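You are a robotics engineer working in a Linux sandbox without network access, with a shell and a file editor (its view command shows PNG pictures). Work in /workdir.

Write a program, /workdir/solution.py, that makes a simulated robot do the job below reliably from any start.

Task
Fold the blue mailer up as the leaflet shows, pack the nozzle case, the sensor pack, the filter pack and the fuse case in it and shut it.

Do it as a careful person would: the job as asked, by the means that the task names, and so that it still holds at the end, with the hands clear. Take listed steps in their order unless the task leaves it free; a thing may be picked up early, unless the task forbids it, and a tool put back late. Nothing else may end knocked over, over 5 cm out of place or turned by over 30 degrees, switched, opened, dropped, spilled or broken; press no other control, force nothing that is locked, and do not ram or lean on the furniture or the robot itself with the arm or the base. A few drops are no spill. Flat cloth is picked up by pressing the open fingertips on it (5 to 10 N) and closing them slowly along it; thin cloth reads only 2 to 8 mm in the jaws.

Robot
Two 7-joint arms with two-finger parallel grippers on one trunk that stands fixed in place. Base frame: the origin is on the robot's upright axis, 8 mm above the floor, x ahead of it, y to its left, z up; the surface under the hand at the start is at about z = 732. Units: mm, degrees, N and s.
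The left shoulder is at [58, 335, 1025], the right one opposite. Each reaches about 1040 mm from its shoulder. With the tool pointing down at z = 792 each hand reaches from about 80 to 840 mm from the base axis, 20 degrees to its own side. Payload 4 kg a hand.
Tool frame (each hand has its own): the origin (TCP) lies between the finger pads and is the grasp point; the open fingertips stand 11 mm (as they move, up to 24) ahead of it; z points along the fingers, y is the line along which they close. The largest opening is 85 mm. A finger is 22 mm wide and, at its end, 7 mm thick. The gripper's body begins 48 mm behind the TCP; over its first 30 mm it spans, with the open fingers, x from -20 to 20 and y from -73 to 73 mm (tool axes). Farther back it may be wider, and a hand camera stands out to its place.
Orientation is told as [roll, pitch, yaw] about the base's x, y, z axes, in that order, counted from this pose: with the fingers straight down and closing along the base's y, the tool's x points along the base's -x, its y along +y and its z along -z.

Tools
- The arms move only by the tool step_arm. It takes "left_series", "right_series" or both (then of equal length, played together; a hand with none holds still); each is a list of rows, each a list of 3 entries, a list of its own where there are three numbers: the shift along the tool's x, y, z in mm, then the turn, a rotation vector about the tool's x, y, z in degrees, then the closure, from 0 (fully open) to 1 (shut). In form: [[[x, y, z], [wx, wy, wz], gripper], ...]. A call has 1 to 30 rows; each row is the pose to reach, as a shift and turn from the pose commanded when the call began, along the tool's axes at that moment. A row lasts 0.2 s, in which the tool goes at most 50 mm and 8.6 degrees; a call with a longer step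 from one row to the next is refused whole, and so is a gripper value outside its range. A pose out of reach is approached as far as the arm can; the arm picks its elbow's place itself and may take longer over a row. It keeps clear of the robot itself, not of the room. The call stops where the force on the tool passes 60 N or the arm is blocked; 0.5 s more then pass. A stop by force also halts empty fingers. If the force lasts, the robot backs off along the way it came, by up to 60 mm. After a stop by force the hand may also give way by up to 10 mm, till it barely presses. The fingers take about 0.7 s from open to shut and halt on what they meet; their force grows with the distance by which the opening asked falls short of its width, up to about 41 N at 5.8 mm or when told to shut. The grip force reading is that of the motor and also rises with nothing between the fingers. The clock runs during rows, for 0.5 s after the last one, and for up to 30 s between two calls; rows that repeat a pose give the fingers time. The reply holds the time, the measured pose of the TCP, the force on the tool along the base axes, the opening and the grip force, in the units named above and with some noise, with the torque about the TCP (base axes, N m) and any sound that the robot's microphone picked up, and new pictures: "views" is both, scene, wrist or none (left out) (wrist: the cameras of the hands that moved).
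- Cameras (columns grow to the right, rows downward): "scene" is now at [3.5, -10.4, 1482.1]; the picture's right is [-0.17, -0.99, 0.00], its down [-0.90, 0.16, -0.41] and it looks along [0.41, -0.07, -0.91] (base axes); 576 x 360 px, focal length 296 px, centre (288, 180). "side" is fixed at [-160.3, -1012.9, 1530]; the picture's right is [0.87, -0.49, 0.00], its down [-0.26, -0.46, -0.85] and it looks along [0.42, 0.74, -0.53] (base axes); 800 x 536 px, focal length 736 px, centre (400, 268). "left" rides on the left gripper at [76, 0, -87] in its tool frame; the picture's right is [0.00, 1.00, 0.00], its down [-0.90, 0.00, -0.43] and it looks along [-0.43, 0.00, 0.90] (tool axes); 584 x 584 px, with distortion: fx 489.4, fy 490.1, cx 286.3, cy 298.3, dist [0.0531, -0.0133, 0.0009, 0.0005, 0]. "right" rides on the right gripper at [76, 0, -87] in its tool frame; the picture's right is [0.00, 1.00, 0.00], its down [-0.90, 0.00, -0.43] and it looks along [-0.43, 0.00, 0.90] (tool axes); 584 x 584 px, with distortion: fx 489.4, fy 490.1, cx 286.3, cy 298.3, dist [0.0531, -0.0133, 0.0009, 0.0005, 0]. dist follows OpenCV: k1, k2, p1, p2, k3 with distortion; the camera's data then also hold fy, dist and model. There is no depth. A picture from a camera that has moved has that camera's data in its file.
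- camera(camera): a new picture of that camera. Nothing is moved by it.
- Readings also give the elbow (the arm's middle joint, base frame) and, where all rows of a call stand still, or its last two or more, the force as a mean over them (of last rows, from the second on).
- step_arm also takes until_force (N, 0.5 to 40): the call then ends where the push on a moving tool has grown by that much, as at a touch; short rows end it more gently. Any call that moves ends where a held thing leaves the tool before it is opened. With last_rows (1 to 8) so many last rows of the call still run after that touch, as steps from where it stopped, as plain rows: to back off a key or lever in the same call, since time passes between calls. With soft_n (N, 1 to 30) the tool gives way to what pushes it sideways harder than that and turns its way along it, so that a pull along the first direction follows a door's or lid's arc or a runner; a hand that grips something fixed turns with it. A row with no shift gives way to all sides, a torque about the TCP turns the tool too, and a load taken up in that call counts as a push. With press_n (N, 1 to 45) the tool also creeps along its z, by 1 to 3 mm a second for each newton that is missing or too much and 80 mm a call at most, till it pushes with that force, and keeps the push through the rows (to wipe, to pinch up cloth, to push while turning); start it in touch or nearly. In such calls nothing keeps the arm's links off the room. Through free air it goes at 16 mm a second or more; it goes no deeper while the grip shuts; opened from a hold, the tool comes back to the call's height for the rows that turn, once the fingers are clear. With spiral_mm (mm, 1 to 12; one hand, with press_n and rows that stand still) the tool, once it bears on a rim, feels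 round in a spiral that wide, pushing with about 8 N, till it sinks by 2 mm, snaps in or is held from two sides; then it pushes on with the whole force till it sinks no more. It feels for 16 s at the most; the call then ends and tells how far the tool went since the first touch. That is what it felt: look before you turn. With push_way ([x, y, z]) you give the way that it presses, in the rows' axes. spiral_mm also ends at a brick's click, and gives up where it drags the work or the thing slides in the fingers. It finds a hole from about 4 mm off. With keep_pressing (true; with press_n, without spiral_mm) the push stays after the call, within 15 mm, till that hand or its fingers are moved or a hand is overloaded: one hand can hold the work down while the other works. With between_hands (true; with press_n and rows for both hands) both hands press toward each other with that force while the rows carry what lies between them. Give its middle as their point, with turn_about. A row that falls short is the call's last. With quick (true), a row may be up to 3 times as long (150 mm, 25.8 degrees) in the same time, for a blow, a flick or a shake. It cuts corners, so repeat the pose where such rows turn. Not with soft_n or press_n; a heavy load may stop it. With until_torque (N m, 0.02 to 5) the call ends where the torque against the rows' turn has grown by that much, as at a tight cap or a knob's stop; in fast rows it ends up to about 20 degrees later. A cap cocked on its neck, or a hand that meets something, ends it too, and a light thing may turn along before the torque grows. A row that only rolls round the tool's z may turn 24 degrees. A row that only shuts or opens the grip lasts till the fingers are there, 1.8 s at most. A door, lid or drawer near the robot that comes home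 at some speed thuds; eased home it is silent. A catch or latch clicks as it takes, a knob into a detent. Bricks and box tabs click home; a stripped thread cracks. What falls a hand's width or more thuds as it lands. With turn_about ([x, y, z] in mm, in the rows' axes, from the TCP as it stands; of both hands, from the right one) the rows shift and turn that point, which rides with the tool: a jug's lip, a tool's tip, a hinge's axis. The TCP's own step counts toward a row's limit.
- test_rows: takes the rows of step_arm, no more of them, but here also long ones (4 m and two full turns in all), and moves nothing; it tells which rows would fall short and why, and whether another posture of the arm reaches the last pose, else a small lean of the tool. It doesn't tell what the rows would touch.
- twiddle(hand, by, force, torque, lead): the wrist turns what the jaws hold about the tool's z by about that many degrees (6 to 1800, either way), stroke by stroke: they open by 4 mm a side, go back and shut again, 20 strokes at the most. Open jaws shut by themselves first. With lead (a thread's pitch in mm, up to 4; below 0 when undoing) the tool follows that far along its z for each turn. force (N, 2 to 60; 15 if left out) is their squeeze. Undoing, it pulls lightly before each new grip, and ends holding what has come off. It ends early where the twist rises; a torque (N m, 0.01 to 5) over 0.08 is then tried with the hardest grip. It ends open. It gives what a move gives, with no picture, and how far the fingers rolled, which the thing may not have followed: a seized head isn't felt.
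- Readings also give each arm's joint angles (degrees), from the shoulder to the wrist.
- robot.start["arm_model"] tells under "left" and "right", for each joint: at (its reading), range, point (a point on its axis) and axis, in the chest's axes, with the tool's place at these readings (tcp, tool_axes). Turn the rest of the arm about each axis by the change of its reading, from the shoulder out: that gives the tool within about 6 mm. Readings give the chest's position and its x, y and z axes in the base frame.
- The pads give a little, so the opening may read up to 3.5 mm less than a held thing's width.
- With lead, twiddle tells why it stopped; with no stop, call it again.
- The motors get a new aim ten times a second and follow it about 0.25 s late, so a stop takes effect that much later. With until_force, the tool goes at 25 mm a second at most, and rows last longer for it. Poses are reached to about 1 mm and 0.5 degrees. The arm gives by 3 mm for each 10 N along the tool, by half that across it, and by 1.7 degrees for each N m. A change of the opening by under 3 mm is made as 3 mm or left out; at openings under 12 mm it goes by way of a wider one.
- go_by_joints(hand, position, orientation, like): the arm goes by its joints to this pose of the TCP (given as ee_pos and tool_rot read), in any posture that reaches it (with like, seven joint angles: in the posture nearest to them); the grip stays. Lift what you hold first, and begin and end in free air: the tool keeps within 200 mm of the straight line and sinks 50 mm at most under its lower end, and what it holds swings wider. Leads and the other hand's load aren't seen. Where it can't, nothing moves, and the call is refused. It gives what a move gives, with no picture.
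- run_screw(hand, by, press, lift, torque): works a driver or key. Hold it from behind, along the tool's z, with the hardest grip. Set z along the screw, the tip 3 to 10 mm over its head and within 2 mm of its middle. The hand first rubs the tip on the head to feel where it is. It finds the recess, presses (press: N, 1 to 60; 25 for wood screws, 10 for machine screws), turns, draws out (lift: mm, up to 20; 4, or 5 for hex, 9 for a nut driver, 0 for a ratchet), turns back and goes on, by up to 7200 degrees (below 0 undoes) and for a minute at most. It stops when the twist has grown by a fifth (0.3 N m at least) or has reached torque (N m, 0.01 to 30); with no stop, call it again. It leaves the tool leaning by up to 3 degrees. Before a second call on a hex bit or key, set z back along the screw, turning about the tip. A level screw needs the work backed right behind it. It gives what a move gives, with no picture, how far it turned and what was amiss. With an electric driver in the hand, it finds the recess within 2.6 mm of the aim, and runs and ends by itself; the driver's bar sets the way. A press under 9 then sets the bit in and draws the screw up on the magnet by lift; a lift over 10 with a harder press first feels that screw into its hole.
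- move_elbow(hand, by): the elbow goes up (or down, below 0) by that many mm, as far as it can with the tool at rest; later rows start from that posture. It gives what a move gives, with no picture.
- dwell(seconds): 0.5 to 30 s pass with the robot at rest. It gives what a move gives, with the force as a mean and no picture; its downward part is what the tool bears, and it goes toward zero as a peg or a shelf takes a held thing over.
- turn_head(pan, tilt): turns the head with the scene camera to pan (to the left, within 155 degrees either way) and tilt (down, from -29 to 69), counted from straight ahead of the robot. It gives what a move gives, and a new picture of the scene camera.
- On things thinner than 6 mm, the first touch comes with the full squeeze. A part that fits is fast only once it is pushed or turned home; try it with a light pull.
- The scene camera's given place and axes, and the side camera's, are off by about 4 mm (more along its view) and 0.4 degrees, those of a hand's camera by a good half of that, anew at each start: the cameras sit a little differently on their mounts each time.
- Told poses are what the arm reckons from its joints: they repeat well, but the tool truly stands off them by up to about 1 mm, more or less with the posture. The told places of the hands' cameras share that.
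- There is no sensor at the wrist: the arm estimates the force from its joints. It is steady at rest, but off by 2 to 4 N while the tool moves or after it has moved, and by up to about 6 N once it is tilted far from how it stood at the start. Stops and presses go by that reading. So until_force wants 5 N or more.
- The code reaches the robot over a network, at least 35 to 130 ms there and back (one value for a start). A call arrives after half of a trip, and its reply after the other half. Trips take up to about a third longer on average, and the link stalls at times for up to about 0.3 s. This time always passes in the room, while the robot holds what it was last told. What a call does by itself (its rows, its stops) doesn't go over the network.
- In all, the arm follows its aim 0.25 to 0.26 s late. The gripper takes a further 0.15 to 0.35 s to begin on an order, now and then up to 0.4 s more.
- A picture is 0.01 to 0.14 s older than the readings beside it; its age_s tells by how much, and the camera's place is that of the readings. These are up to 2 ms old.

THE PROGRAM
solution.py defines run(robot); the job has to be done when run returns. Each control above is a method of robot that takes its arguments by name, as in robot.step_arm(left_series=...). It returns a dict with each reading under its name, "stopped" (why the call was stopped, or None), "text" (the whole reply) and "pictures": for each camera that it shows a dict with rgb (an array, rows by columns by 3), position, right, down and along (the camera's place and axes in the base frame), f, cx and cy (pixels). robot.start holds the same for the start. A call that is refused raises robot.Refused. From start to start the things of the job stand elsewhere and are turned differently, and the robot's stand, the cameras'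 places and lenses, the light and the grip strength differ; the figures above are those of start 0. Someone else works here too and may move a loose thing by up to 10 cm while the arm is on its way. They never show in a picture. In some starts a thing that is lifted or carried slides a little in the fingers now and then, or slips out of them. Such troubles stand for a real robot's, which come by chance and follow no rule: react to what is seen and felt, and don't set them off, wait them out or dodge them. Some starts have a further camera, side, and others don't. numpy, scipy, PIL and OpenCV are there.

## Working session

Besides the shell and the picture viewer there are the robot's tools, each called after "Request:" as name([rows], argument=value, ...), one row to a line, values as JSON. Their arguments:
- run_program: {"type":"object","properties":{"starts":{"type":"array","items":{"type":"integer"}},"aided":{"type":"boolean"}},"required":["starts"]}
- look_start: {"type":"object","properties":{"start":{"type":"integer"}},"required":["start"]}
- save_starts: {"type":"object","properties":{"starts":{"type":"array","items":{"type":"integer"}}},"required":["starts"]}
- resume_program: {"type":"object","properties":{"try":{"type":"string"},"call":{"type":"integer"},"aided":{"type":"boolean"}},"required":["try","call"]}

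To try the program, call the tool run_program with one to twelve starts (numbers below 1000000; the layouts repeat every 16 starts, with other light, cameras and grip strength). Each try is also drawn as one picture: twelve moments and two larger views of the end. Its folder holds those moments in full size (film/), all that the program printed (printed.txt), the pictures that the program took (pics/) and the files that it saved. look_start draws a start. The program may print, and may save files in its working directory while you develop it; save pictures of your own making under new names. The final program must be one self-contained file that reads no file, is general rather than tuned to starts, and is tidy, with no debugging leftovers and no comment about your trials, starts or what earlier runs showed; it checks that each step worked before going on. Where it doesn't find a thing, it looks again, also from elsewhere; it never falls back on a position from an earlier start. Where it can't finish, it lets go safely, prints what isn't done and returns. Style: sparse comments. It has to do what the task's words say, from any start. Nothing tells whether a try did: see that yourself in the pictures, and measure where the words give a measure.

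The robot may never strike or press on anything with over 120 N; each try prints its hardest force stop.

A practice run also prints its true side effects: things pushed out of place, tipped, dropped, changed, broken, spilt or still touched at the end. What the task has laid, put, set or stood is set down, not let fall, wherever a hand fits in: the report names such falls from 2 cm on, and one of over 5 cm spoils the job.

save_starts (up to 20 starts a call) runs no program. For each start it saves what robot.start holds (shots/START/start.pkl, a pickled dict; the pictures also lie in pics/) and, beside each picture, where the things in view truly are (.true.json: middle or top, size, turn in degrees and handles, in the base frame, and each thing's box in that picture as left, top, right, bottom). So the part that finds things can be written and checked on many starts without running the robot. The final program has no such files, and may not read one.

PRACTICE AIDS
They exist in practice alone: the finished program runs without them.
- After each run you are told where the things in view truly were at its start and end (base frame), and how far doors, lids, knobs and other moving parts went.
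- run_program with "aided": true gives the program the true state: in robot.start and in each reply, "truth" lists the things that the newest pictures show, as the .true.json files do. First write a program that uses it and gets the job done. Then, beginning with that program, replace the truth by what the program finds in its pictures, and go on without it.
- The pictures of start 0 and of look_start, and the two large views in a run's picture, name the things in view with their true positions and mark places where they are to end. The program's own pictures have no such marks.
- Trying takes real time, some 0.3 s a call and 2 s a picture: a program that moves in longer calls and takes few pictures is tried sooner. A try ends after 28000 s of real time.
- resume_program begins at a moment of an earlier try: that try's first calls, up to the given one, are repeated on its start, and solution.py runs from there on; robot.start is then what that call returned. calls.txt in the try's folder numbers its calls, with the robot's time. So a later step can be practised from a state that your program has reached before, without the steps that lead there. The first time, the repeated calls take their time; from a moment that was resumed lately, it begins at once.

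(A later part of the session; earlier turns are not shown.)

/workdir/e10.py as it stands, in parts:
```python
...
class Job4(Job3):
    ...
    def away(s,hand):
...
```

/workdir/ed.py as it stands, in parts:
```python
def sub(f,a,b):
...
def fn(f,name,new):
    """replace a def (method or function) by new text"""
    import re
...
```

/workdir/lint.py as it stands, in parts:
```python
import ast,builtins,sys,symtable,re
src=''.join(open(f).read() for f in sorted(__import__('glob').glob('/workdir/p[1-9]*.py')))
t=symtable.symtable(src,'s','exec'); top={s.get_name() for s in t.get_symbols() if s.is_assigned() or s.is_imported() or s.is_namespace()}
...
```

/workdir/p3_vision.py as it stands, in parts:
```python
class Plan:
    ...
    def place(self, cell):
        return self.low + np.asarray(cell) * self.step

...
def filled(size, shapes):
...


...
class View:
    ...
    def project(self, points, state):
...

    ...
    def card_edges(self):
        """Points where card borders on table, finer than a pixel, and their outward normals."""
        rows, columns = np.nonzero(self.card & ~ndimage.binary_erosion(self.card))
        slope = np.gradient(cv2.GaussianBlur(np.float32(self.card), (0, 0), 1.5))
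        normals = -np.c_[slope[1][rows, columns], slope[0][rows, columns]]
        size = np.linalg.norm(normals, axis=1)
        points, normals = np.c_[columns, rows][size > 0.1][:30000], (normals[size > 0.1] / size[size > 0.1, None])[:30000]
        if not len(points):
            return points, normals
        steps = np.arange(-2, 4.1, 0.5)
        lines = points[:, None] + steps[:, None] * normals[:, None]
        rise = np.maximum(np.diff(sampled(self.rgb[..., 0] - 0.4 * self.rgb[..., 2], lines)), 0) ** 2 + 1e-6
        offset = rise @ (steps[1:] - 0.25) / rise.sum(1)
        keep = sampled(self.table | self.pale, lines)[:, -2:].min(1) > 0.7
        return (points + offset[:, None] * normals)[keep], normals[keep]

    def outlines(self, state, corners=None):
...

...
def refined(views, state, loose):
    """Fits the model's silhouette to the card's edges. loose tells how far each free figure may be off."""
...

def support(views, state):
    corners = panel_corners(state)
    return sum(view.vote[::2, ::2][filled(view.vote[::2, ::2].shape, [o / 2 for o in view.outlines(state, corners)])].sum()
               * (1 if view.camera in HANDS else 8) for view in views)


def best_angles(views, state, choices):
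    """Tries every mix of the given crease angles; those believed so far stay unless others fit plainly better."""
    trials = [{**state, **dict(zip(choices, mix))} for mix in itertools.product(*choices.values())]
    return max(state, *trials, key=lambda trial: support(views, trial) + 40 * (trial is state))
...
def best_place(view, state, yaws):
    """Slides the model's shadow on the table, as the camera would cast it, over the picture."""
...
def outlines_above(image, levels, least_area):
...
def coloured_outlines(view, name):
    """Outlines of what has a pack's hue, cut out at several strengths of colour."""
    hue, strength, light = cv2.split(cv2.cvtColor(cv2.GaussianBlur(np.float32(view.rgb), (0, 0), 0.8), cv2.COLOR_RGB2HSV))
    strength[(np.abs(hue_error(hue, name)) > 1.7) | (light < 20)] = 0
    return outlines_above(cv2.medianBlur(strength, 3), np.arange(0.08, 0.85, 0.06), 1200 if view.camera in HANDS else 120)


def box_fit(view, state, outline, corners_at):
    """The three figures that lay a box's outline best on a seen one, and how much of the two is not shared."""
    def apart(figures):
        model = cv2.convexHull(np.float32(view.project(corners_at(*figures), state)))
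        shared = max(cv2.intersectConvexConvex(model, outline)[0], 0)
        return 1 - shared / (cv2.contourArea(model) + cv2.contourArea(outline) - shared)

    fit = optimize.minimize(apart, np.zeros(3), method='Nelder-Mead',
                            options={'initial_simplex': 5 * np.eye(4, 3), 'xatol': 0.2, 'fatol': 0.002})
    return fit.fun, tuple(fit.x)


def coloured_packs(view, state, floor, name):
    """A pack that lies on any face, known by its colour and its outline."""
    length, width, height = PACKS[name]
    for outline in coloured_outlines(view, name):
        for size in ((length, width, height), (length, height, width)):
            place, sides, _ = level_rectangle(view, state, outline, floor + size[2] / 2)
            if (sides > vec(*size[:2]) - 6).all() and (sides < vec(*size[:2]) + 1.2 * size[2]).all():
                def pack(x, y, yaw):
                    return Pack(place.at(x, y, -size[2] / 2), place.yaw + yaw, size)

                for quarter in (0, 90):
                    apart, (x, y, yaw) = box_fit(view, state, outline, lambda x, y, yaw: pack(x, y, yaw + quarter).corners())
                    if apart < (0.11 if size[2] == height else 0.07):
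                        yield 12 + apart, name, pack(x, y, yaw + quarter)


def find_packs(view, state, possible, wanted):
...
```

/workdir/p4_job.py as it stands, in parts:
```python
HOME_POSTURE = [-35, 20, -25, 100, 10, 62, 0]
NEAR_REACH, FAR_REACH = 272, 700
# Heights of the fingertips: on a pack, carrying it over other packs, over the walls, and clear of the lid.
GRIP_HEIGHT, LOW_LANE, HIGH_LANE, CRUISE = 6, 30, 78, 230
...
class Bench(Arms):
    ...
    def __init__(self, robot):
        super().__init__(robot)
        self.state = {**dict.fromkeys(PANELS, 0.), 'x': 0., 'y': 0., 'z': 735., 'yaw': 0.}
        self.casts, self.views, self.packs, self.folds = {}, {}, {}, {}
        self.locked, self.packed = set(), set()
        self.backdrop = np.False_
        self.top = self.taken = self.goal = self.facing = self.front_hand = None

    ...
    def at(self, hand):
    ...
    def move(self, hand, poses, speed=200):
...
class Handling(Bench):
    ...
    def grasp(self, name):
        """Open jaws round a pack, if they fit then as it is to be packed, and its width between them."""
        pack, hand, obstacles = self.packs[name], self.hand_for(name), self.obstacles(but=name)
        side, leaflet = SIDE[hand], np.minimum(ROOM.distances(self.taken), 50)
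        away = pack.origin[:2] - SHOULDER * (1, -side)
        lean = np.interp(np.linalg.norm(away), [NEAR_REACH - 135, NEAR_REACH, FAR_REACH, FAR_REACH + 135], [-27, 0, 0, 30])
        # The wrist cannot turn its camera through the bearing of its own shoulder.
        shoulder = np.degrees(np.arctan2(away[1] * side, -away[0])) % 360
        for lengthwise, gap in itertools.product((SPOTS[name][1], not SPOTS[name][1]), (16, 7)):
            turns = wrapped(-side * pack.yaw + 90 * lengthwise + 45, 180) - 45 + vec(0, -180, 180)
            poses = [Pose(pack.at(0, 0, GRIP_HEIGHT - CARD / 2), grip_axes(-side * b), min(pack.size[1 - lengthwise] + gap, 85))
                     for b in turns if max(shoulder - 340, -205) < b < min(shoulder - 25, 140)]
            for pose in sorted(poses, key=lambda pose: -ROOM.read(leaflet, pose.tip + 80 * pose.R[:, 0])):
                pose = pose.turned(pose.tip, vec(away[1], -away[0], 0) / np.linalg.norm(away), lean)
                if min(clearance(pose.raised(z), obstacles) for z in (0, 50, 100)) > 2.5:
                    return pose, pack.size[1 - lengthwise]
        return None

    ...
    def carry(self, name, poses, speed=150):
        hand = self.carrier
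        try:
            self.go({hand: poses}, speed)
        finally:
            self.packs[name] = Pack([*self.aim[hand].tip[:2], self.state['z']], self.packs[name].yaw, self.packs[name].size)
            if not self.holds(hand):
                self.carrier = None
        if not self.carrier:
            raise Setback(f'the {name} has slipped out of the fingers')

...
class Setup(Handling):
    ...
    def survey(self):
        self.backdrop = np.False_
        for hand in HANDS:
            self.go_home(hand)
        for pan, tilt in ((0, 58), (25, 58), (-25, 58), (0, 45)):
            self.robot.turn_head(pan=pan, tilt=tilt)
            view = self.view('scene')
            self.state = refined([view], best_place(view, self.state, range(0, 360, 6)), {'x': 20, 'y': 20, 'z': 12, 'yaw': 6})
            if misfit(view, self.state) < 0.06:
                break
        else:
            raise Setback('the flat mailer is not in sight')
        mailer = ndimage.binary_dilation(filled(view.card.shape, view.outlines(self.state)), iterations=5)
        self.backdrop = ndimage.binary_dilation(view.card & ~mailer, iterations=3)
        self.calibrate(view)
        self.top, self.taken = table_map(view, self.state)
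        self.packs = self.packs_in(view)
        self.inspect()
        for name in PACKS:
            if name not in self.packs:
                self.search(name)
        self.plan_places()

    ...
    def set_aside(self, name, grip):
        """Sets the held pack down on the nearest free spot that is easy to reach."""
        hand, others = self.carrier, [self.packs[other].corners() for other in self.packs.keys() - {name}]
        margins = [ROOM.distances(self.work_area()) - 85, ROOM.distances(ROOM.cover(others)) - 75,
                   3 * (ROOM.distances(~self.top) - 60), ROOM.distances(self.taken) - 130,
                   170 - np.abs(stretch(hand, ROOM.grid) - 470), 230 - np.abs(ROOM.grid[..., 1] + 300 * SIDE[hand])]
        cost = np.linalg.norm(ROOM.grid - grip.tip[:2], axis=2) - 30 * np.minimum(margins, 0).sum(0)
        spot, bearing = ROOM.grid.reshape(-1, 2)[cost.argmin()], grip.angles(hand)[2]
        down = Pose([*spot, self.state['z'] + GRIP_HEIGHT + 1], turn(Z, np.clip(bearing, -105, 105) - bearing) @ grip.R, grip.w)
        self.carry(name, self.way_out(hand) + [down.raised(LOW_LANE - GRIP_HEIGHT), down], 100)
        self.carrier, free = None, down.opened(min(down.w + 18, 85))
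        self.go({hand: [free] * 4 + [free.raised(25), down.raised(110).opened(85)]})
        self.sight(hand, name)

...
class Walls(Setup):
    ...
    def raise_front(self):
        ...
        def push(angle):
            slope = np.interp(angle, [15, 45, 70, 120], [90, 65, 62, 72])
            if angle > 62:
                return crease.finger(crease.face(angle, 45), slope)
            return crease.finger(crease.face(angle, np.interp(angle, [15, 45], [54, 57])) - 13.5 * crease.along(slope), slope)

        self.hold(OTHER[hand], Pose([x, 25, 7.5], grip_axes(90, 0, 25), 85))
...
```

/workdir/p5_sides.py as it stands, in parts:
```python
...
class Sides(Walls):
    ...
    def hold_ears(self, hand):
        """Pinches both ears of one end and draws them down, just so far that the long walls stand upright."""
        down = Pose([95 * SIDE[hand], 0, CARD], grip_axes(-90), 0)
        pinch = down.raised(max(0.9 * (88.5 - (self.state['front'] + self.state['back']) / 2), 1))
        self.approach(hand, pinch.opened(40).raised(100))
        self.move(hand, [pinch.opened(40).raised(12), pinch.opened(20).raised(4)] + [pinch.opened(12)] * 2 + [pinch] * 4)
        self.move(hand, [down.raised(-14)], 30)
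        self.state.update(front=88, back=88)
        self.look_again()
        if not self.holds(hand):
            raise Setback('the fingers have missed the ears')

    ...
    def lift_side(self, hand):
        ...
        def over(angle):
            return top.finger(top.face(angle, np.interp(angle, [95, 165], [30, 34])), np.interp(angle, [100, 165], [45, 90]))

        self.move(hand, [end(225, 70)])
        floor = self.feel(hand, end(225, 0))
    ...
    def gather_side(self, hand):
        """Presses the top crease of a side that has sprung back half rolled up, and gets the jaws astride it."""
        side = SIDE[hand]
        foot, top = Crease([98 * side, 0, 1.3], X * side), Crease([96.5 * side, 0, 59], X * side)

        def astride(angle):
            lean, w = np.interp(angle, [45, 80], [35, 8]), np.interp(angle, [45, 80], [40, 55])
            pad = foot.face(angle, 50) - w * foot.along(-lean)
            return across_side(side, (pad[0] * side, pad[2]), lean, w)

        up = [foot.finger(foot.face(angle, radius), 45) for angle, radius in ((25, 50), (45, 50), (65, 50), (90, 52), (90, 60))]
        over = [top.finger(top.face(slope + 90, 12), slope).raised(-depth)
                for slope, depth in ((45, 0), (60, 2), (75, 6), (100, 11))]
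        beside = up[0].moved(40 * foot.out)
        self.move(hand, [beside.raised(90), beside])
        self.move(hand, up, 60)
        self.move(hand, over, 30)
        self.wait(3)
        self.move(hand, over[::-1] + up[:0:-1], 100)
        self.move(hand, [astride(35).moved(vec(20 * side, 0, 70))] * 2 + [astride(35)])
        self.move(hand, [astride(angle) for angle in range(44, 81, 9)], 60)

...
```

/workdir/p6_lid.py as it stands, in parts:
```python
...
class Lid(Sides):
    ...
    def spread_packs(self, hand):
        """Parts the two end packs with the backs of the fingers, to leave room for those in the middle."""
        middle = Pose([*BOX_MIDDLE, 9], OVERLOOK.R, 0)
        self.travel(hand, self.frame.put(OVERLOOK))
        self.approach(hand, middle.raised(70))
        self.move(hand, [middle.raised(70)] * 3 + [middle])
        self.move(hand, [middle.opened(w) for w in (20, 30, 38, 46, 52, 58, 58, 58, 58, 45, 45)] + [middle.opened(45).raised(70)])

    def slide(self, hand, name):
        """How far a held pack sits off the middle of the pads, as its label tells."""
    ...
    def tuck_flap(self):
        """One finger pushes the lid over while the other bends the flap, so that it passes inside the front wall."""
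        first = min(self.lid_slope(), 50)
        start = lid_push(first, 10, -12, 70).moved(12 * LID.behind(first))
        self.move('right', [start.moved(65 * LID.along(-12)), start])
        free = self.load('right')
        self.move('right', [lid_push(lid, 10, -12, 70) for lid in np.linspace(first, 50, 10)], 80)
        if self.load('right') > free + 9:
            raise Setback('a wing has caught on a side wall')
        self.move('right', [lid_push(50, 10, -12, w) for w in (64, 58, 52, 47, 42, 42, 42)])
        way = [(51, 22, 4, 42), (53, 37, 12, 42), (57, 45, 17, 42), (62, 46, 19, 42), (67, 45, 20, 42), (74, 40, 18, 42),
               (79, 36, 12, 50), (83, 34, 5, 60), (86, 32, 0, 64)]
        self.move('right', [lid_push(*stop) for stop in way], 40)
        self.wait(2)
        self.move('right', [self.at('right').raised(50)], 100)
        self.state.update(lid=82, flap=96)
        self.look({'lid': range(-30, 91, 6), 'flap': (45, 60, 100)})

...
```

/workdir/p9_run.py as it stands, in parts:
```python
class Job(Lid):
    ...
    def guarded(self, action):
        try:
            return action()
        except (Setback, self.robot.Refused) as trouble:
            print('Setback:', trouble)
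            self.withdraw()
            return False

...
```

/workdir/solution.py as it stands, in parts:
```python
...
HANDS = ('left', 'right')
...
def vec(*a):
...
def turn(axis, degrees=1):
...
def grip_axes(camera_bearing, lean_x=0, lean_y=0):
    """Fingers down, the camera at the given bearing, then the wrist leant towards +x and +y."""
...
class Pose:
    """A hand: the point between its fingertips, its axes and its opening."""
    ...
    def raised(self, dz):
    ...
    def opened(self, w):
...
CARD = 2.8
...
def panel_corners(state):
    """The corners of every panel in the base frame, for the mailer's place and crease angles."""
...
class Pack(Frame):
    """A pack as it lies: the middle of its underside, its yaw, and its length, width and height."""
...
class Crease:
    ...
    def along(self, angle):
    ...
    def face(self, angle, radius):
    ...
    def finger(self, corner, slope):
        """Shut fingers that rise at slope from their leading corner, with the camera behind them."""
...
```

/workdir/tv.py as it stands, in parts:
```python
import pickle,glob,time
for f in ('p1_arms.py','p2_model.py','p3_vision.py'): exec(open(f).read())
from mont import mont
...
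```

```bash
cd /workdir && mkdir -p keep/pre_tidy && cp p[1-9]*.py keep/pre_tidy/ && cat > /tmp/e.py <<'EOF'
import sys; sys.path.insert(0,'/workdir')
from ed import sub, fn
v='p3_vision.py'
sub(v,"""        points, normals = np.c_[columns, rows][size > 0.1][:30000], (normals[size > 0.1] / size[size > 0.1, None])[:30000]
""","""        sharp = np.flatnonzero(size > 0.1)[:30000]
        points, normals = np.c_[columns, rows][sharp], normals[sharp] / size[sharp, None]
""")
fn(v,'support',"""
def support(views, state):
    corners, total = panel_corners(state), 0
    for view in views:
        votes = view.vote[::2, ::2]
        inside = filled(votes.shape, [outline / 2 for outline in view.outlines(state, corners)])
        total += votes[inside].sum() * (1 if view.camera in HANDS else 8)
    return total
""")
sub(v,"""    hue, strength, light = cv2.split(cv2.cvtColor(cv2.GaussianBlur(np.float32(view.rgb), (0, 0), 0.8), cv2.COLOR_RGB2HSV))
""","""    smooth = cv2.GaussianBlur(np.float32(view.rgb), (0, 0), 0.8)
    hue, strength, light = cv2.split(cv2.cvtColor(smooth, cv2.COLOR_RGB2HSV))
""")
sub(v,"""    return outlines_above(cv2.medianBlur(strength, 3), np.arange(0.08, 0.85, 0.06), 1200 if view.camera in HANDS else 120)
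""","""    least_area = 1200 if view.camera in HANDS else 120
    return outlines_above(cv2.medianBlur(strength, 3), np.arange(0.08, 0.85, 0.06), least_area)
""")
sub(v,"""                def pack(x, y, yaw):
                    return Pack(place.at(x, y, -size[2] / 2), place.yaw + yaw, size)

                for quarter in (0, 90):
                    apart, (x, y, yaw) = box_fit(view, state, outline, lambda x, y, yaw: pack(x, y, yaw + quarter).corners())
                    if apart < (0.11 if size[2] == height else 0.07):
                        yield 12 + apart, name, pack(x, y, yaw + quarter)
""","""                for quarter in (0, 90):
                    guess = Pack(place.at(0, 0, -size[2] / 2), place.yaw + quarter, size)
                    apart, pack = box_fit(view, state, outline, guess)
                    if apart < (0.11 if size[2] == height else 0.07):
                        yield 12 + apart, name, pack
""")
sub(v,'''def box_fit(view, state, outline, corners_at):
    """The three figures that lay a box's outline best on a seen one, and how much of the two is not shared."""
    def apart(figures):
        model = cv2.convexHull(np.float32(view.project(corners_at(*figures), state)))
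''','''def box_fit(view, state, outline, guess):
    """Shifts and turns a pack to fit a seen outline; also tells how much of the two outlines is not shared."""
    def moved(x, y, yaw):
        return Pack(guess.at(x, y, 0), guess.yaw + yaw, guess.size)

    def apart(figures):
        model = cv2.convexHull(np.float32(view.project(moved(*figures).corners(), state)))
''')
sub(v,"    return fit.fun, tuple(fit.x)\n","    return fit.fun, moved(*fit.x)\n")
j='p4_job.py'
sub(j,"""        lean = np.interp(np.linalg.norm(away), [NEAR_REACH - 135, NEAR_REACH, FAR_REACH, FAR_REACH + 135], [-27, 0, 0, 30])
""","""        reach = np.linalg.norm(away)
        lean = np.interp(reach, [NEAR_REACH - 135, NEAR_REACH, FAR_REACH, FAR_REACH + 135], [-27, 0, 0, 30])
""")
sub(j,"""            poses = [Pose(pack.at(0, 0, GRIP_HEIGHT - CARD / 2), grip_axes(-side * b), min(pack.size[1 - lengthwise] + gap, 85))
""","""            width = pack.size[1 - lengthwise]
            poses = [Pose(pack.at(0, 0, GRIP_HEIGHT - CARD / 2), grip_axes(-side * b), min(width + gap, 85))
""")
sub(j,"vec(away[1], -away[0], 0) / np.linalg.norm(away), lean)","vec(away[1], -away[0], 0) / reach, lean)")
sub(j,"return pose, pack.size[1 - lengthwise]","return pose, width")
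sub(j,"""        hand = self.carrier
        try:""","""        hand, pack = self.carrier, self.packs[name]
        try:""")
sub(j,"self.state['z']], self.packs[name].yaw, self.packs[name].size)","self.state['z']], pack.yaw, pack.size)")
sub(j,"""            self.state = refined([view], best_place(view, self.state, range(0, 360, 6)), {'x': 20, 'y': 20, 'z': 12, 'yaw': 6})
""","""            rough = best_place(view, self.state, range(0, 360, 6))
            self.state = refined([view], rough, {'x': 20, 'y': 20, 'z': 12, 'yaw': 6})
""")
sub(j,"""        down = Pose([*spot, self.state['z'] + GRIP_HEIGHT + 1], turn(Z, np.clip(bearing, -105, 105) - bearing) @ grip.R, grip.w)
""","""        R = turn(Z, np.clip(bearing, -105, 105) - bearing) @ grip.R
        down = Pose([*spot, self.state['z'] + GRIP_HEIGHT + 1], R, grip.w)
""")
sub(j,"""            return crease.finger(crease.face(angle, np.interp(angle, [15, 45], [54, 57])) - 13.5 * crease.along(slope), slope)
""","""            edge = crease.face(angle, np.interp(angle, [15, 45], [54, 57]))
            return crease.finger(edge - 13.5 * crease.along(slope), slope)
""")
sub(j,"'z': 735.,","'z': ROUGH_TABLE_HEIGHT,")
sub(j,"NEAR_REACH, FAR_REACH = 272, 700\n","ROUGH_TABLE_HEIGHT = 735.\nNEAR_REACH, FAR_REACH = 272, 700\n")
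s='p5_sides.py'
sub(s,"""        self.move(hand, [pinch.opened(40).raised(12), pinch.opened(20).raised(4)] + [pinch.opened(12)] * 2 + [pinch] * 4)
""","""        self.move(hand, [pinch.opened(40).raised(12), pinch.opened(20).raised(4)]
                  + [pinch.opened(12)] * 2 + [pinch] * 4)
""")
sub(s,"""            return top.finger(top.face(angle, np.interp(angle, [95, 165], [30, 34])), np.interp(angle, [100, 165], [45, 90]))
""","""            return top.finger(top.face(angle, np.interp(angle, [95, 165], [30, 34])),
                              np.interp(angle, [100, 165], [45, 90]))
""")
sub(s,"""        up = [foot.finger(foot.face(angle, radius), 45) for angle, radius in ((25, 50), (45, 50), (65, 50), (90, 52), (90, 60))]
""","""        up = [foot.finger(foot.face(angle, radius), 45)
              for angle, radius in ((25, 50), (45, 50), (65, 50), (90, 52), (90, 60))]
""")
l='p6_lid.py'
sub(l,"""45, 45)] + [middle.opened(45).raised(70)])
""","""45, 45)]
                  + [middle.opened(45).raised(70)])
""")
sub(l,"""(67, 45, 20, 42), (74, 40, 18, 42),
               (79, 36""","""(67, 45, 20, 42),
               (74, 40, 18, 42), (79, 36""")
sub('p9_run.py',"except (Setback, self.robot.Refused) as trouble:","except (Setback, self.robot.Refused, ValueError, cv2.error) as trouble:")
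EOF
python3 /tmp/e.py && python3 lint.py | grep -v "unused local"; cat p[1-9]*.py > solution.py; python3 -m py_compile solution.py && wc solution.py; cat tv.py | head -60; ls shots/5000 shots/5000/pics
```

```text
unused globals set()
undefined self. set()
unused attrs set()
long 0 lines 1583
 1583  8973 77783 solution.py
import pickle,glob,time
for f in ('p1_arms.py','p2_model.py','p3_vision.py'): exec(open(f).read())
from mont import mont
def draw(v,st,s=1):
    im=cv2.resize(np.ascontiguousarray(v.rgb[:,:,::-1]),None,fx=s,fy=s,interpolation=cv2.INTER_CUBIC)
    for o in v.outlines(st): cv2.polylines(im,[cv2.convexHull(np.int32(np.round(((o+.5)*s-.5)*16)))],True,(0,255,255),1,cv2.LINE_AA,4)
    for p in np.round((v.edges+.5)*s-.5).astype(int): cv2.circle(im,tuple(map(int,p)),0,(0,0,255))
    return im
import json,os
def load_look(run,n):
    before,after,casts,T=pickle.load(open('runs/%s/looks/%03d.pkl'%(run,n),'rb'))
    looks=sorted(int(f[:-4]) for f in os.listdir('runs/%s/looks'%run))
    fs=sorted(f[:-4] for f in os.listdir('runs/%s/pics'%run) if f.endswith('png'))
    tri=[fs[i:i+3] for i in range(len(fs)-2) if [f.split('_')[1] for f in fs[i:i+3]]==['scene','left','right'] and int(fs[i+2].split('_')[0])-int(fs[i].split('_')[0])==2]
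    tri=tri[len(tri)-len(looks):][looks.index(n)]
    V=[]
    for f in tri:
        p=json.load(open('runs/%s/pics/%s.json'%(run,f))); p['rgb']=cv2.imread('runs/%s/pics/%s.png'%(run,f))[:,:,::-1]
        c=f.split('_')[1]; F=()
        if c in HANDS:
            A=np.array([p['right'],p['down'],p['along']]).T; R=A@np.array([[0,1,0],[-.903,0,-.43],[-.43,0,.903]]); tcp=p['position']-R@vec(76,0,-87)
            F=finger_corners(Pose(tcp+tip_ahead(85)*R[:,2],R,85))
        V.append(View(c,p,casts[c],fingers=F))
    return V,before,after,T
shots/5000:
pics
start.pkl

shots/5000/pics:
000_left.json
000_left.png
000_left.true.json
000_right.json
000_right.png
000_right.true.json
000_scene.json
000_scene.png
000_scene.true.json
000_side.json
000_side.png
000_side.true.json
```

Request:
run_program(starts=[96,97,98,99,100,101,102,103,104,105,106,107])

```text
start 96: the program ran to its end; ended at 759 s after 489 calls; force stops 0; side effects: none; picture: runs/081_start96/film.png
truly, at the start (base frame, mm): blue mailer middle [467.0, 47.0, 733.0], turned 112.0 degrees; nozzle case middle [592.0, 216.0, 740.0], turned -11.0 degrees; blue mailer inside top [463.0, 45.0, 735.0], turned 112.0 degrees; sensor pack middle [393.0, 386.0, 740.0], turned 128.0 degrees; filter pack middle [273.0, -236.0, 740.0], turned 61.0 degrees; fuse case middle [281.0, -355.0, 740.0], turned 57.0 degrees; blue mailer left inner wall middle [540.0, -129.0, 733.0], turned to 0.0 degrees (shut 90.0, open 0.0); blue mailer left wall top middle [528.0, -100.0, 733.0], turned to 0.0 degrees (shut 90.0, open 0.0); blue mailer left outer wall middle [515.0, -70.0, 733.0], turned to -0.0 degrees (shut 90.0, open 0.0); blue mailer left back ear middle [435.0, -96.0, 733.0], turned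 to 0.0 degrees (shut 90.0, open 0.0); blue mailer left front ear middle [590.0, -32.0, 733.0], turned to -0.0 degrees (shut 90.0, open 0.0); blue mailer right front ear middle [499.0, 190.0, 733.0], turned to -0.0 degrees (shut 90.0, open 0.0); blue mailer right wall top middle [406.0, 194.0, 733.0], turned to 0.0 degrees (shut 90.0, open 0.0); blue mailer right inner wall middle [394.0, 223.0, 733.0], turned to 0.0 degrees (shut 90.0, open 0.0); blue mailer right outer wall middle [418.0, 164.0, 733.0], turned to -0.0 degrees (shut 90.0, open 0.0); blue mailer left lid wing middle [352.0, -117.0, 733.0], turned to 0.0 degrees (shut 90.0, open 0.0)
truly, at the end (base frame, mm): blue mailer middle [449.0, -11.0, 733.0], turned -90.0 degrees; nozzle case middle [450.0, 47.0, 743.0], turned -180.0 degrees; blue mailer inside top [453.0, -11.0, 735.0], turned -90.0 degrees; sensor pack middle [452.0, -75.0, 743.0], turned -1.0 degrees; filter pack middle [475.0, -16.0, 743.0], turned -90.0 degrees; fuse case middle [432.0, -16.0, 743.0], turned -90.0 degrees; blue mailer right wall top middle [449.0, -106.0, 790.0], turned to 92.8 degrees (shut 90.0, open 0.0); blue mailer left wall top middle [449.0, 84.0, 790.0], turned to 93.4 degrees (shut 90.0, open 0.0); blue mailer left lid wing middle [449.0, 76.0, 767.0], turned to 88.4 degrees (shut 90.0, open 0.0); blue mailer right lid wing middle [450.0, -97.0, 767.0], turned to 94.2 degrees (shut 90.0, open 0.0); blue mailer right outer wall middle [449.0, -110.0, 762.0], turned to 89.5 degrees (shut 90.0, open 0.0); blue mailer left outer wall middle [449.0, 87.0, 762.0], turned to 89.5 degrees (shut 90.0, open 0.0); blue mailer right inner wall middle [449.0, -103.0, 762.0], turned to 86.5 degrees (shut 90.0, open 0.0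); blue mailer left inner wall middle [449.0, 80.0, 762.0], turned to 86.4 degrees (shut 90.0, open 0.0); blue mailer left front ear middle [417.0, 84.0, 761.0], turned to 89.5 degrees (shut 90.0, open 0.0); blue mailer right back ear middle [480.0, -106.0, 760.0], turned to 89.5 degrees (shut 90.0, open 0.0)
truly, parts that move: blue mailer left inner wall turns from 90 (shut) to 0 (open) degrees: 0 at the start, 0 to 109 on the way, 86.4 at the end; blue mailer left wall top turns from 90 (shut) to 0 (open) degrees: 0 at the start, 0 to 98.8 on the way, 93.4 at the end; blue mailer left outer wall turns from 90 (shut) to 0 (open) degrees: -0 at the start, -0 to 90.5 on the way, 89.5 at the end; blue mailer left back ear turns from 90 (shut) to 0 (open) degrees: 0 at the start, -59.6 to 160.8 on the way, 89.5 at the end; blue mailer left front ear turns from 90 (shut) to 0 (open) degrees: -0 at the start, -21.5 to 158.9 on the way, 89.5 at the end; blue mailer right front ear turns from 90 (shut) to 0 (open) degrees: -0 at the start, -21.5 to 163.2 on the way, 89.5 at the end; blue mailer right wall top turns from 90 (shut) to 0 (open) degrees: 0 at the start, 0 to 99.2 on the way, 92.8 at the end; blue mailer right inner wall turns from 90 (shut) to 0 (open) degrees: 0 at the start, 0 to 103.9 on the way, 86.5 at the end
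Setback: stopped in row 16 (left hand): the held thing left the tool; the commanded pose is now the measured one
The mailer is folded, packed and shut.

start 97: the program ran to its end; ended at 744 s after 493 calls; force stops 1, the hardest at 60 N; side effects: none; picture: runs/081_start97/film.png
truly, at the start (base frame, mm): blue mailer middle [376.0, -106.0, 743.0], turned -56.0 degrees; nozzle case middle [346.0, 289.0, 749.0], turned -134.0 degrees; blue mailer inside top [380.0, -104.0, 744.0], turned -56.0 degrees; sensor pack middle [596.0, 182.0, 750.0], turned -180.0 degrees; filter pack middle [285.0, -460.0, 749.0], turned 57.0 degrees; fuse case middle [288.0, -335.0, 749.0], turned 86.0 degrees; blue mailer right inner wall middle [483.0, -264.0, 743.0], turned to 0.0 degrees (shut 90.0, open 0.0); blue mailer left back ear middle [379.0, 40.0, 743.0], turned to 0.0 degrees (shut 90.0, open 0.0); blue mailer right wall top middle [465.0, -238.0, 743.0], turned to 0.0 degrees (shut 90.0, open 0.0); blue mailer left outer wall middle [305.0, 0.0, 743.0], turned to -0.0 degrees (shut 90.0, open 0.0); blue mailer left wall top middle [288.0, 26.0, 743.0], turned to 0.0 degrees (shut 90.0, open 0.0); blue mailer left lid wing middle [457.0, 78.0, 743.0], turned to 0.0 degrees (shut 90.0, open 0.0); blue mailer left inner wall middle [270.0, 52.0, 743.0], turned to 0.0 degrees (shut 90.0, open 0.0); blue mailer right front ear middle [374.0, -252.0, 743.0], turned to -0.0 degrees (shut 90.0, open 0.0); blue mailer right outer wall middle [447.0, -211.0, 743.0], turned to -0.0 degrees (shut 90.0, open 0.0); blue mailer back wall middle [447.0, -58.0, 743.0], turned to -0.0 degrees (shut 90.0, open 0.0)
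truly, at the end (base frame, mm): blue mailer middle [446.0, 0.0, 743.0], turned -89.0 degrees; nozzle case middle [449.0, 58.0, 752.0], turned -178.0 degrees; blue mailer inside top [450.0, 0.0, 744.0], turned -89.0 degrees; sensor pack middle [450.0, -62.0, 753.0], turned 0.0 degrees; filter pack middle [472.0, -3.0, 752.0], turned -89.0 degrees; fuse case middle [429.0, -4.0, 752.0], turned -89.0 degrees; blue mailer left wall top middle [444.0, 96.0, 800.0], turned to 91.1 degrees (shut 90.0, open 0.0); blue mailer right wall top middle [449.0, -95.0, 800.0], turned to 93.0 degrees (shut 90.0, open 0.0); blue mailer left lid wing middle [445.0, 86.0, 777.0], turned to 93.1 degrees (shut 90.0, open 0.0); blue mailer right lid wing middle [449.0, -84.0, 777.0], turned to 95.8 degrees (shut 90.0, open 0.0); blue mailer right outer wall middle [449.0, -98.0, 772.0], turned to 89.5 degrees (shut 90.0, open 0.0); blue mailer left outer wall middle [444.0, 99.0, 772.0], turned to 89.5 degrees (shut 90.0, open 0.0); blue mailer left inner wall middle [444.0, 92.0, 772.0], turned to 88.2 degrees (shut 90.0, open 0.0); blue mailer right inner wall middle [449.0, -91.0, 771.0], turned to 86.3 degrees (shut 90.0, open 0.0); blue mailer right front ear middle [417.0, -95.0, 770.0], turned to 89.5 degrees (shut 90.0, open 0.0); blue mailer left front ear middle [412.0, 95.0, 770.0], turned to 89.5 degrees (shut 90.0, open 0.0)
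truly, parts that move: blue mailer right inner wall turns from 90 (shut) to 0 (open) degrees: 0 at the start, 0 to 102.9 on the way, 86.3 at the end; blue mailer left back ear turns from 90 (shut) to 0 (open) degrees: 0 at the start, -68.6 to 159.7 on the way, 89.5 at the end; blue mailer right wall top turns from 90 (shut) to 0 (open) degrees: 0 at the start, 0 to 99.1 on the way, 93 at the end; blue mailer left outer wall turns from 90 (shut) to 0 (open) degrees: -0 at the start, -0 to 90.5 on the way, 89.5 at the end; blue mailer left wall top turns from 90 (shut) to 0 (open) degrees: 0 at the start, 0 to 95.4 on the way, 91.1 at the end; blue mailer left lid wing turns from 90 (shut) to 0 (open) degrees: 0 at the start, 0 to 163.4 on the way, 93.1 at the end; blue mailer left inner wall turns from 90 (shut) to 0 (open) degrees: 0 at the start, 0 to 104.1 on the way, 88.2 at the end; blue mailer right front ear turns from 90 (shut) to 0 (open) degrees: -0 at the start, -22.3 to 162.3 on the way, 89.5 at the end
Setback: stopped in row 3 (right hand): the force on the tool passed its limit at 60 N (the readings are from after the stop); the commanded pose is now the measured one
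Setback: stopped in row 23 (left hand): the held thing left the tool; the commanded pose is now the measured one
The mailer is folded, packed and shut.

start 98: the program ran to its end; ended at 736 s after 462 calls; force stops 0; side effects: none; picture: runs/081_start98/film.png
truly, at the start (base frame, mm): blue mailer middle [360.0, 19.0, 739.0], turned -87.0 degrees; nozzle case middle [252.0, 238.0, 746.0], turned 107.0 degrees; blue mailer inside top [364.0, 19.0, 741.0], turned -87.0 degrees; sensor pack middle [412.0, 265.0, 746.0], turned -176.0 degrees; filter pack middle [374.0, -448.0, 746.0], turned 138.0 degrees; fuse case middle [668.0, -231.0, 746.0], turned -166.0 degrees; blue mailer left lid wing middle [523.0, 136.0, 739.0], turned to 0.0 degrees (shut 90.0, open 0.0); blue mailer left back ear middle [437.0, 143.0, 739.0], turned to 0.0 degrees (shut 90.0, open 0.0); blue mailer left inner wall middle [349.0, 209.0, 739.0], turned to 0.0 degrees (shut 90.0, open 0.0); blue mailer left wall top middle [351.0, 177.0, 739.0], turned to 0.0 degrees (shut 90.0, open 0.0); blue mailer right back ear middle [450.0, -96.0, 739.0], turned to 0.0 degrees (shut 90.0, open 0.0); blue mailer right inner wall middle [371.0, -171.0, 739.0], turned to 0.0 degrees (shut 90.0, open 0.0); blue mailer left outer wall middle [353.0, 146.0, 739.0], turned to -0.0 degrees (shut 90.0, open 0.0); blue mailer lid middle [528.0, 29.0, 739.0], turned to -0.0 degrees (shut 90.0, open 0.0); blue mailer right lid wing middle [535.0, -79.0, 739.0], turned to 0.0 degrees (shut 90.0, open 0.0); blue mailer tuck flap middle [608.0, 33.0, 739.0], turned to -0.0 degrees (shut 90.0, open 0.0)
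truly, at the end (base frame, mm): blue mailer middle [439.0, -3.0, 739.0], turned -91.0 degrees; nozzle case middle [443.0, 55.0, 749.0], turned 0.0 degrees; blue mailer inside top [443.0, -3.0, 741.0], turned -91.0 degrees; sensor pack middle [441.0, -64.0, 749.0], turned -2.0 degrees; filter pack middle [464.0, -7.0, 749.0], turned -91.0 degrees; fuse case middle [421.0, -6.0, 749.0], turned -91.0 degrees; blue mailer left wall top middle [440.0, 93.0, 796.0], turned to 89.7 degrees (shut 90.0, open 0.0); blue mailer right wall top middle [437.0, -98.0, 796.0], turned to 92.6 degrees (shut 90.0, open 0.0); blue mailer left lid wing middle [441.0, 84.0, 773.0], turned to 90.7 degrees (shut 90.0, open 0.0); blue mailer left outer wall middle [441.0, 96.0, 768.0], turned to 89.5 degrees (shut 90.0, open 0.0); blue mailer right lid wing middle [438.0, -87.0, 773.0], turned to 96.1 degrees (shut 90.0, open 0.0); blue mailer right outer wall middle [437.0, -101.0, 768.0], turned to 89.5 degrees (shut 90.0, open 0.0); blue mailer left inner wall middle [440.0, 89.0, 768.0], turned to 89.5 degrees (shut 90.0, open 0.0); blue mailer left front ear middle [409.0, 93.0, 767.0], turned to 89.5 degrees (shut 90.0, open 0.0); blue mailer right inner wall middle [437.0, -94.0, 768.0], turned to 86.7 degrees (shut 90.0, open 0.0); blue mailer right front ear middle [405.0, -97.0, 767.0], turned to 89.5 degrees (shut 90.0, open 0.0)
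truly, parts that move: blue mailer left lid wing turns from 90 (shut) to 0 (open) degrees: 0 at the start, 0 to 159.3 on the way, 90.7 at the end; blue mailer left back ear turns from 90 (shut) to 0 (open) degrees: 0 at the start, -67.3 to 161.5 on the way, 89.5 at the end; blue mailer left inner wall turns from 90 (shut) to 0 (open) degrees: 0 at the start, 0 to 109.7 on the way, 89.5 at the end; blue mailer left wall top turns from 90 (shut) to 0 (open) degrees: 0 at the start, 0 to 94.2 on the way, 89.7 at the end; blue mailer right back ear turns from 90 (shut) to 0 (open) degrees: 0 at the start, -67.3 to 159.1 on the way, 89.5 at the end; blue mailer right inner wall turns from 90 (shut) to 0 (open) degrees: 0 at the start, 0 to 110.1 on the way, 86.7 at the end; blue mailer left outer wall turns from 90 (shut) to 0 (open) degrees: -0 at the start, -0 to 90.5 on the way, 89.5 at the end; blue mailer lid turns from 90 (shut) to 0 (open) degrees: -0 at the start, -69.2 to 91.5 on the way, 91.5 at the end
The mailer is folded, packed and shut.

start 99: the program ran to its end; ended at 785 s after 497 calls; force stops 0; side effects: none; picture: runs/081_start99/film.png
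truly, at the start (base frame, mm): blue mailer middle [442.0, 14.0, 738.0], turned -126.0 degrees; nozzle case middle [497.0, 453.0, 744.0], turned 24.0 degrees; blue mailer inside top [445.0, 11.0, 739.0], turned -126.0 degrees; sensor pack middle [363.0, 446.0, 745.0], turned 120.0 degrees; filter pack middle [439.0, -247.0, 744.0], turned 44.0 degrees; fuse case middle [536.0, -302.0, 744.0], turned -31.0 degrees; blue mailer right lid wing middle [517.0, -173.0, 738.0], turned to 0.0 degrees (shut 90.0, open 0.0); blue mailer lid middle [579.0, -84.0, 738.0], turned to -0.0 degrees (shut 90.0, open 0.0); blue mailer right back ear middle [441.0, -132.0, 738.0], turned to 0.0 degrees (shut 90.0, open 0.0); blue mailer back wall middle [511.0, -36.0, 738.0], turned to -0.0 degrees (shut 90.0, open 0.0); blue mailer tuck flap middle [644.0, -131.0, 738.0], turned to -0.0 degrees (shut 90.0, open 0.0); blue mailer left front ear middle [444.0, 160.0, 738.0], turned to -0.0 degrees (shut 90.0, open 0.0); blue mailer left inner wall middle [553.0, 168.0, 738.0], turned to 0.0 degrees (shut 90.0, open 0.0); blue mailer left wall top middle [535.0, 143.0, 738.0], turned to 0.0 degrees (shut 90.0, open 0.0); blue mailer right outer wall middle [368.0, -90.0, 738.0], turned to -0.0 degrees (shut 90.0, open 0.0); blue mailer left outer wall middle [516.0, 117.0, 738.0], turned to -0.0 degrees (shut 90.0, open 0.0)
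truly, at the end (base frame, mm): blue mailer middle [456.0, -7.0, 738.0], turned -89.0 degrees; nozzle case middle [459.0, 50.0, 747.0], turned -179.0 degrees; blue mailer inside top [460.0, -7.0, 739.0], turned -89.0 degrees; sensor pack middle [459.0, -71.0, 748.0], turned 0.0 degrees; filter pack middle [483.0, -12.0, 747.0], turned 91.0 degrees; fuse case middle [438.0, -13.0, 747.0], turned 91.0 degrees; blue mailer right wall top middle [458.0, -102.0, 795.0], turned to 93.2 degrees (shut 90.0, open 0.0); blue mailer left wall top middle [455.0, 88.0, 795.0], turned to 92.1 degrees (shut 90.0, open 0.0); blue mailer right lid wing middle [458.0, -92.0, 772.0], turned to 95.2 degrees (shut 90.0, open 0.0); blue mailer left lid wing middle [455.0, 78.0, 772.0], turned to 94.6 degrees (shut 90.0, open 0.0); blue mailer right outer wall middle [458.0, -106.0, 766.0], turned to 89.5 degrees (shut 90.0, open 0.0); blue mailer left outer wall middle [455.0, 91.0, 766.0], turned to 89.5 degrees (shut 90.0, open 0.0); blue mailer right inner wall middle [458.0, -99.0, 766.0], turned to 86.1 degrees (shut 90.0, open 0.0); blue mailer right front ear middle [426.0, -103.0, 765.0], turned to 89.5 degrees (shut 90.0, open 0.0); blue mailer left inner wall middle [455.0, 84.0, 766.0], turned to 87.1 degrees (shut 90.0, open 0.0); blue mailer left front ear middle [423.0, 87.0, 765.0], turned to 89.5 degrees (shut 90.0, open 0.0)
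truly, parts that move: blue mailer right lid wing turns from 90 (shut) to 0 (open) degrees: 0 at the start, 0 to 166.5 on the way, 95.2 at the end; blue mailer lid turns from 90 (shut) to 0 (open) degrees: -0 at the start, -69.3 to 91.5 on the way, 91.5 at the end; blue mailer right back ear turns from 90 (shut) to 0 (open) degrees: 0 at the start, -66.4 to 158.7 on the way, 89.5 at the end; blue mailer back wall turns from 90 (shut) to 0 (open) degrees: -0 at the start, -0 to 157.5 on the way, 90.9 at the end; blue mailer tuck flap turns from 90 (shut) to 0 (open) degrees: -0 at the start, -0 to 95.6 on the way, 88 at the end; blue mailer left front ear turns from 90 (shut) to 0 (open) degrees: -0 at the start, -21.8 to 160.4 on the way, 89.5 at the end; blue mailer left inner wall turns from 90 (shut) to 0 (open) degrees: 0 at the start, 0 to 109.4 on the way, 87.1 at the end; blue mailer left wall top turns from 90 (shut) to 0 (open) degrees: 0 at the start, 0 to 98.6 on the way, 92.1 at the end
Setback: stopped in row 7 (right hand): the held thing left the tool; the commanded pose is now the measured one
The mailer is folded, packed and shut.

start 100: the program ran to its end; ended at 728 s after 471 calls; force stops 0; side effects: none; picture: runs/081_start100/film.png
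truly, at the start (base frame, mm): blue mailer middle [511.0, 222.0, 735.0], turned -174.0 degrees; nozzle case middle [335.0, 392.0, 742.0], turned 86.0 degrees; blue mailer inside top [512.0, 218.0, 737.0], turned -174.0 degrees; sensor pack middle [400.0, 384.0, 742.0], turned -79.0 degrees; filter pack middle [336.0, 89.0, 742.0], turned -86.0 degrees; fuse case middle [372.0, -98.0, 742.0], turned 74.0 degrees; blue mailer right lid wing middle [423.0, 41.0, 735.0], turned to 0.0 degrees (shut 90.0, open 0.0); blue mailer right back ear middle [401.0, 125.0, 735.0], turned to 0.0 degrees (shut 90.0, open 0.0); blue mailer lid middle [530.0, 54.0, 735.0], turned to -0.0 degrees (shut 90.0, open 0.0); blue mailer tuck flap middle [539.0, -25.0, 735.0], turned to -0.0 degrees (shut 90.0, open 0.0); blue mailer right wall top middle [353.0, 204.0, 735.0], turned to 0.0 degrees (shut 90.0, open 0.0); blue mailer right outer wall middle [385.0, 208.0, 735.0], turned to -0.0 degrees (shut 90.0, open 0.0); blue mailer right inner wall middle [322.0, 201.0, 735.0], turned to 0.0 degrees (shut 90.0, open 0.0); blue mailer back wall middle [521.0, 137.0, 735.0], turned to -0.0 degrees (shut 90.0, open 0.0); blue mailer front wall middle [502.0, 306.0, 735.0], turned to 0.0 degrees (shut 90.0, open 0.0); blue mailer left lid wing middle [637.0, 65.0, 735.0], turned to 0.0 degrees (shut 90.0, open 0.0)
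truly, at the end (base frame, mm): blue mailer middle [439.0, 0.0, 735.0], turned -91.0 degrees; nozzle case middle [443.0, 58.0, 745.0], turned -2.0 degrees; blue mailer inside top [443.0, -1.0, 737.0], turned -91.0 degrees; sensor pack middle [437.0, -63.0, 745.0], turned 178.0 degrees; filter pack middle [464.0, -5.0, 745.0], turned 88.0 degrees; fuse case middle [421.0, -4.0, 745.0], turned -92.0 degrees; blue mailer left wall top middle [441.0, 95.0, 792.0], turned to 89.4 degrees (shut 90.0, open 0.0); blue mailer right wall top middle [436.0, -96.0, 792.0], turned to 92.7 degrees (shut 90.0, open 0.0); blue mailer left lid wing middle [441.0, 86.0, 769.0], turned to 90.3 degrees (shut 90.0, open 0.0); blue mailer right lid wing middle [437.0, -85.0, 769.0], turned to 95.5 degrees (shut 90.0, open 0.0); blue mailer right outer wall middle [436.0, -99.0, 764.0], turned to 89.5 degrees (shut 90.0, open 0.0); blue mailer left outer wall middle [441.0, 98.0, 764.0], turned to 89.5 degrees (shut 90.0, open 0.0); blue mailer left inner wall middle [441.0, 91.0, 764.0], turned to 89.9 degrees (shut 90.0, open 0.0); blue mailer right inner wall middle [436.0, -92.0, 764.0], turned to 86.6 degrees (shut 90.0, open 0.0); blue mailer left front ear middle [409.0, 96.0, 763.0], turned to 89.5 degrees (shut 90.0, open 0.0); blue mailer right front ear middle [404.0, -95.0, 763.0], turned to 89.5 degrees (shut 90.0, open 0.0)
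truly, parts that move: blue mailer right lid wing turns from 90 (shut) to 0 (open) degrees: 0 at the start, 0 to 167.4 on the way, 95.5 at the end; blue mailer right back ear turns from 90 (shut) to 0 (open) degrees: 0 at the start, -80.4 to 158.2 on the way, 89.5 at the end; blue mailer lid turns from 90 (shut) to 0 (open) degrees: -0 at the start, -69.4 to 91.4 on the way, 91.3 at the end; blue mailer tuck flap turns from 90 (shut) to 0 (open) degrees: -0 at the start, -0 to 95.4 on the way, 88.2 at the end; blue mailer right wall top turns from 90 (shut) to 0 (open) degrees: 0 at the start, 0 to 99.1 on the way, 92.7 at the end; blue mailer right outer wall turns from 90 (shut) to 0 (open) degrees: -0 at the start, -0 to 90.5 on the way, 89.5 at the end; blue mailer right inner wall turns from 90 (shut) to 0 (open) degrees: 0 at the start, 0 to 105.5 on the way, 86.6 at the end; blue mailer back wall turns from 90 (shut) to 0 (open) degrees: -0 at the start, -0 to 158 on the way, 91.1 at the end
The mailer is folded, packed and shut.

start 101: the program ran to its end; ended at 737 s after 469 calls; force stops 0; side effects: none; picture: runs/081_start101/film.png
truly, at the start (base frame, mm): blue mailer middle [493.0, -25.0, 734.0], turned -164.0 degrees; nozzle case middle [458.0, 253.0, 741.0], turned -128.0 degrees; blue mailer inside top [494.0, -29.0, 736.0], turned -164.0 degrees; sensor pack middle [649.0, 223.0, 741.0], turned -52.0 degrees; filter pack middle [301.0, -286.0, 741.0], turned 159.0 degrees; fuse case middle [507.0, -384.0, 741.0], turned -22.0 degrees; blue mailer left front ear middle [586.0, 88.0, 734.0], turned to -0.0 degrees (shut 90.0, open 0.0); blue mailer front wall middle [470.0, 57.0, 734.0], turned to 0.0 degrees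 (shut 90.0, open 0.0); blue mailer left outer wall middle [615.0, 9.0, 734.0], turned to -0.0 degrees (shut 90.0, open 0.0); blue mailer left wall top middle [646.0, 18.0, 734.0], turned to 0.0 degrees (shut 90.0, open 0.0); blue mailer left inner wall middle [676.0, 26.0, 734.0], turned to 0.0 degrees (shut 90.0, open 0.0); blue mailer right front ear middle [355.0, 23.0, 734.0], turned to -0.0 degrees (shut 90.0, open 0.0); blue mailer right lid wing middle [434.0, -217.0, 734.0], turned to 0.0 degrees (shut 90.0, open 0.0); blue mailer tuck flap middle [560.0, -264.0, 734.0], turned to -0.0 degrees (shut 90.0, open 0.0); blue mailer left back ear middle [631.0, -73.0, 734.0], turned to 0.0 degrees (shut 90.0, open 0.0); blue mailer back wall middle [516.0, -107.0, 734.0], turned to -0.0 degrees (shut 90.0, open 0.0)
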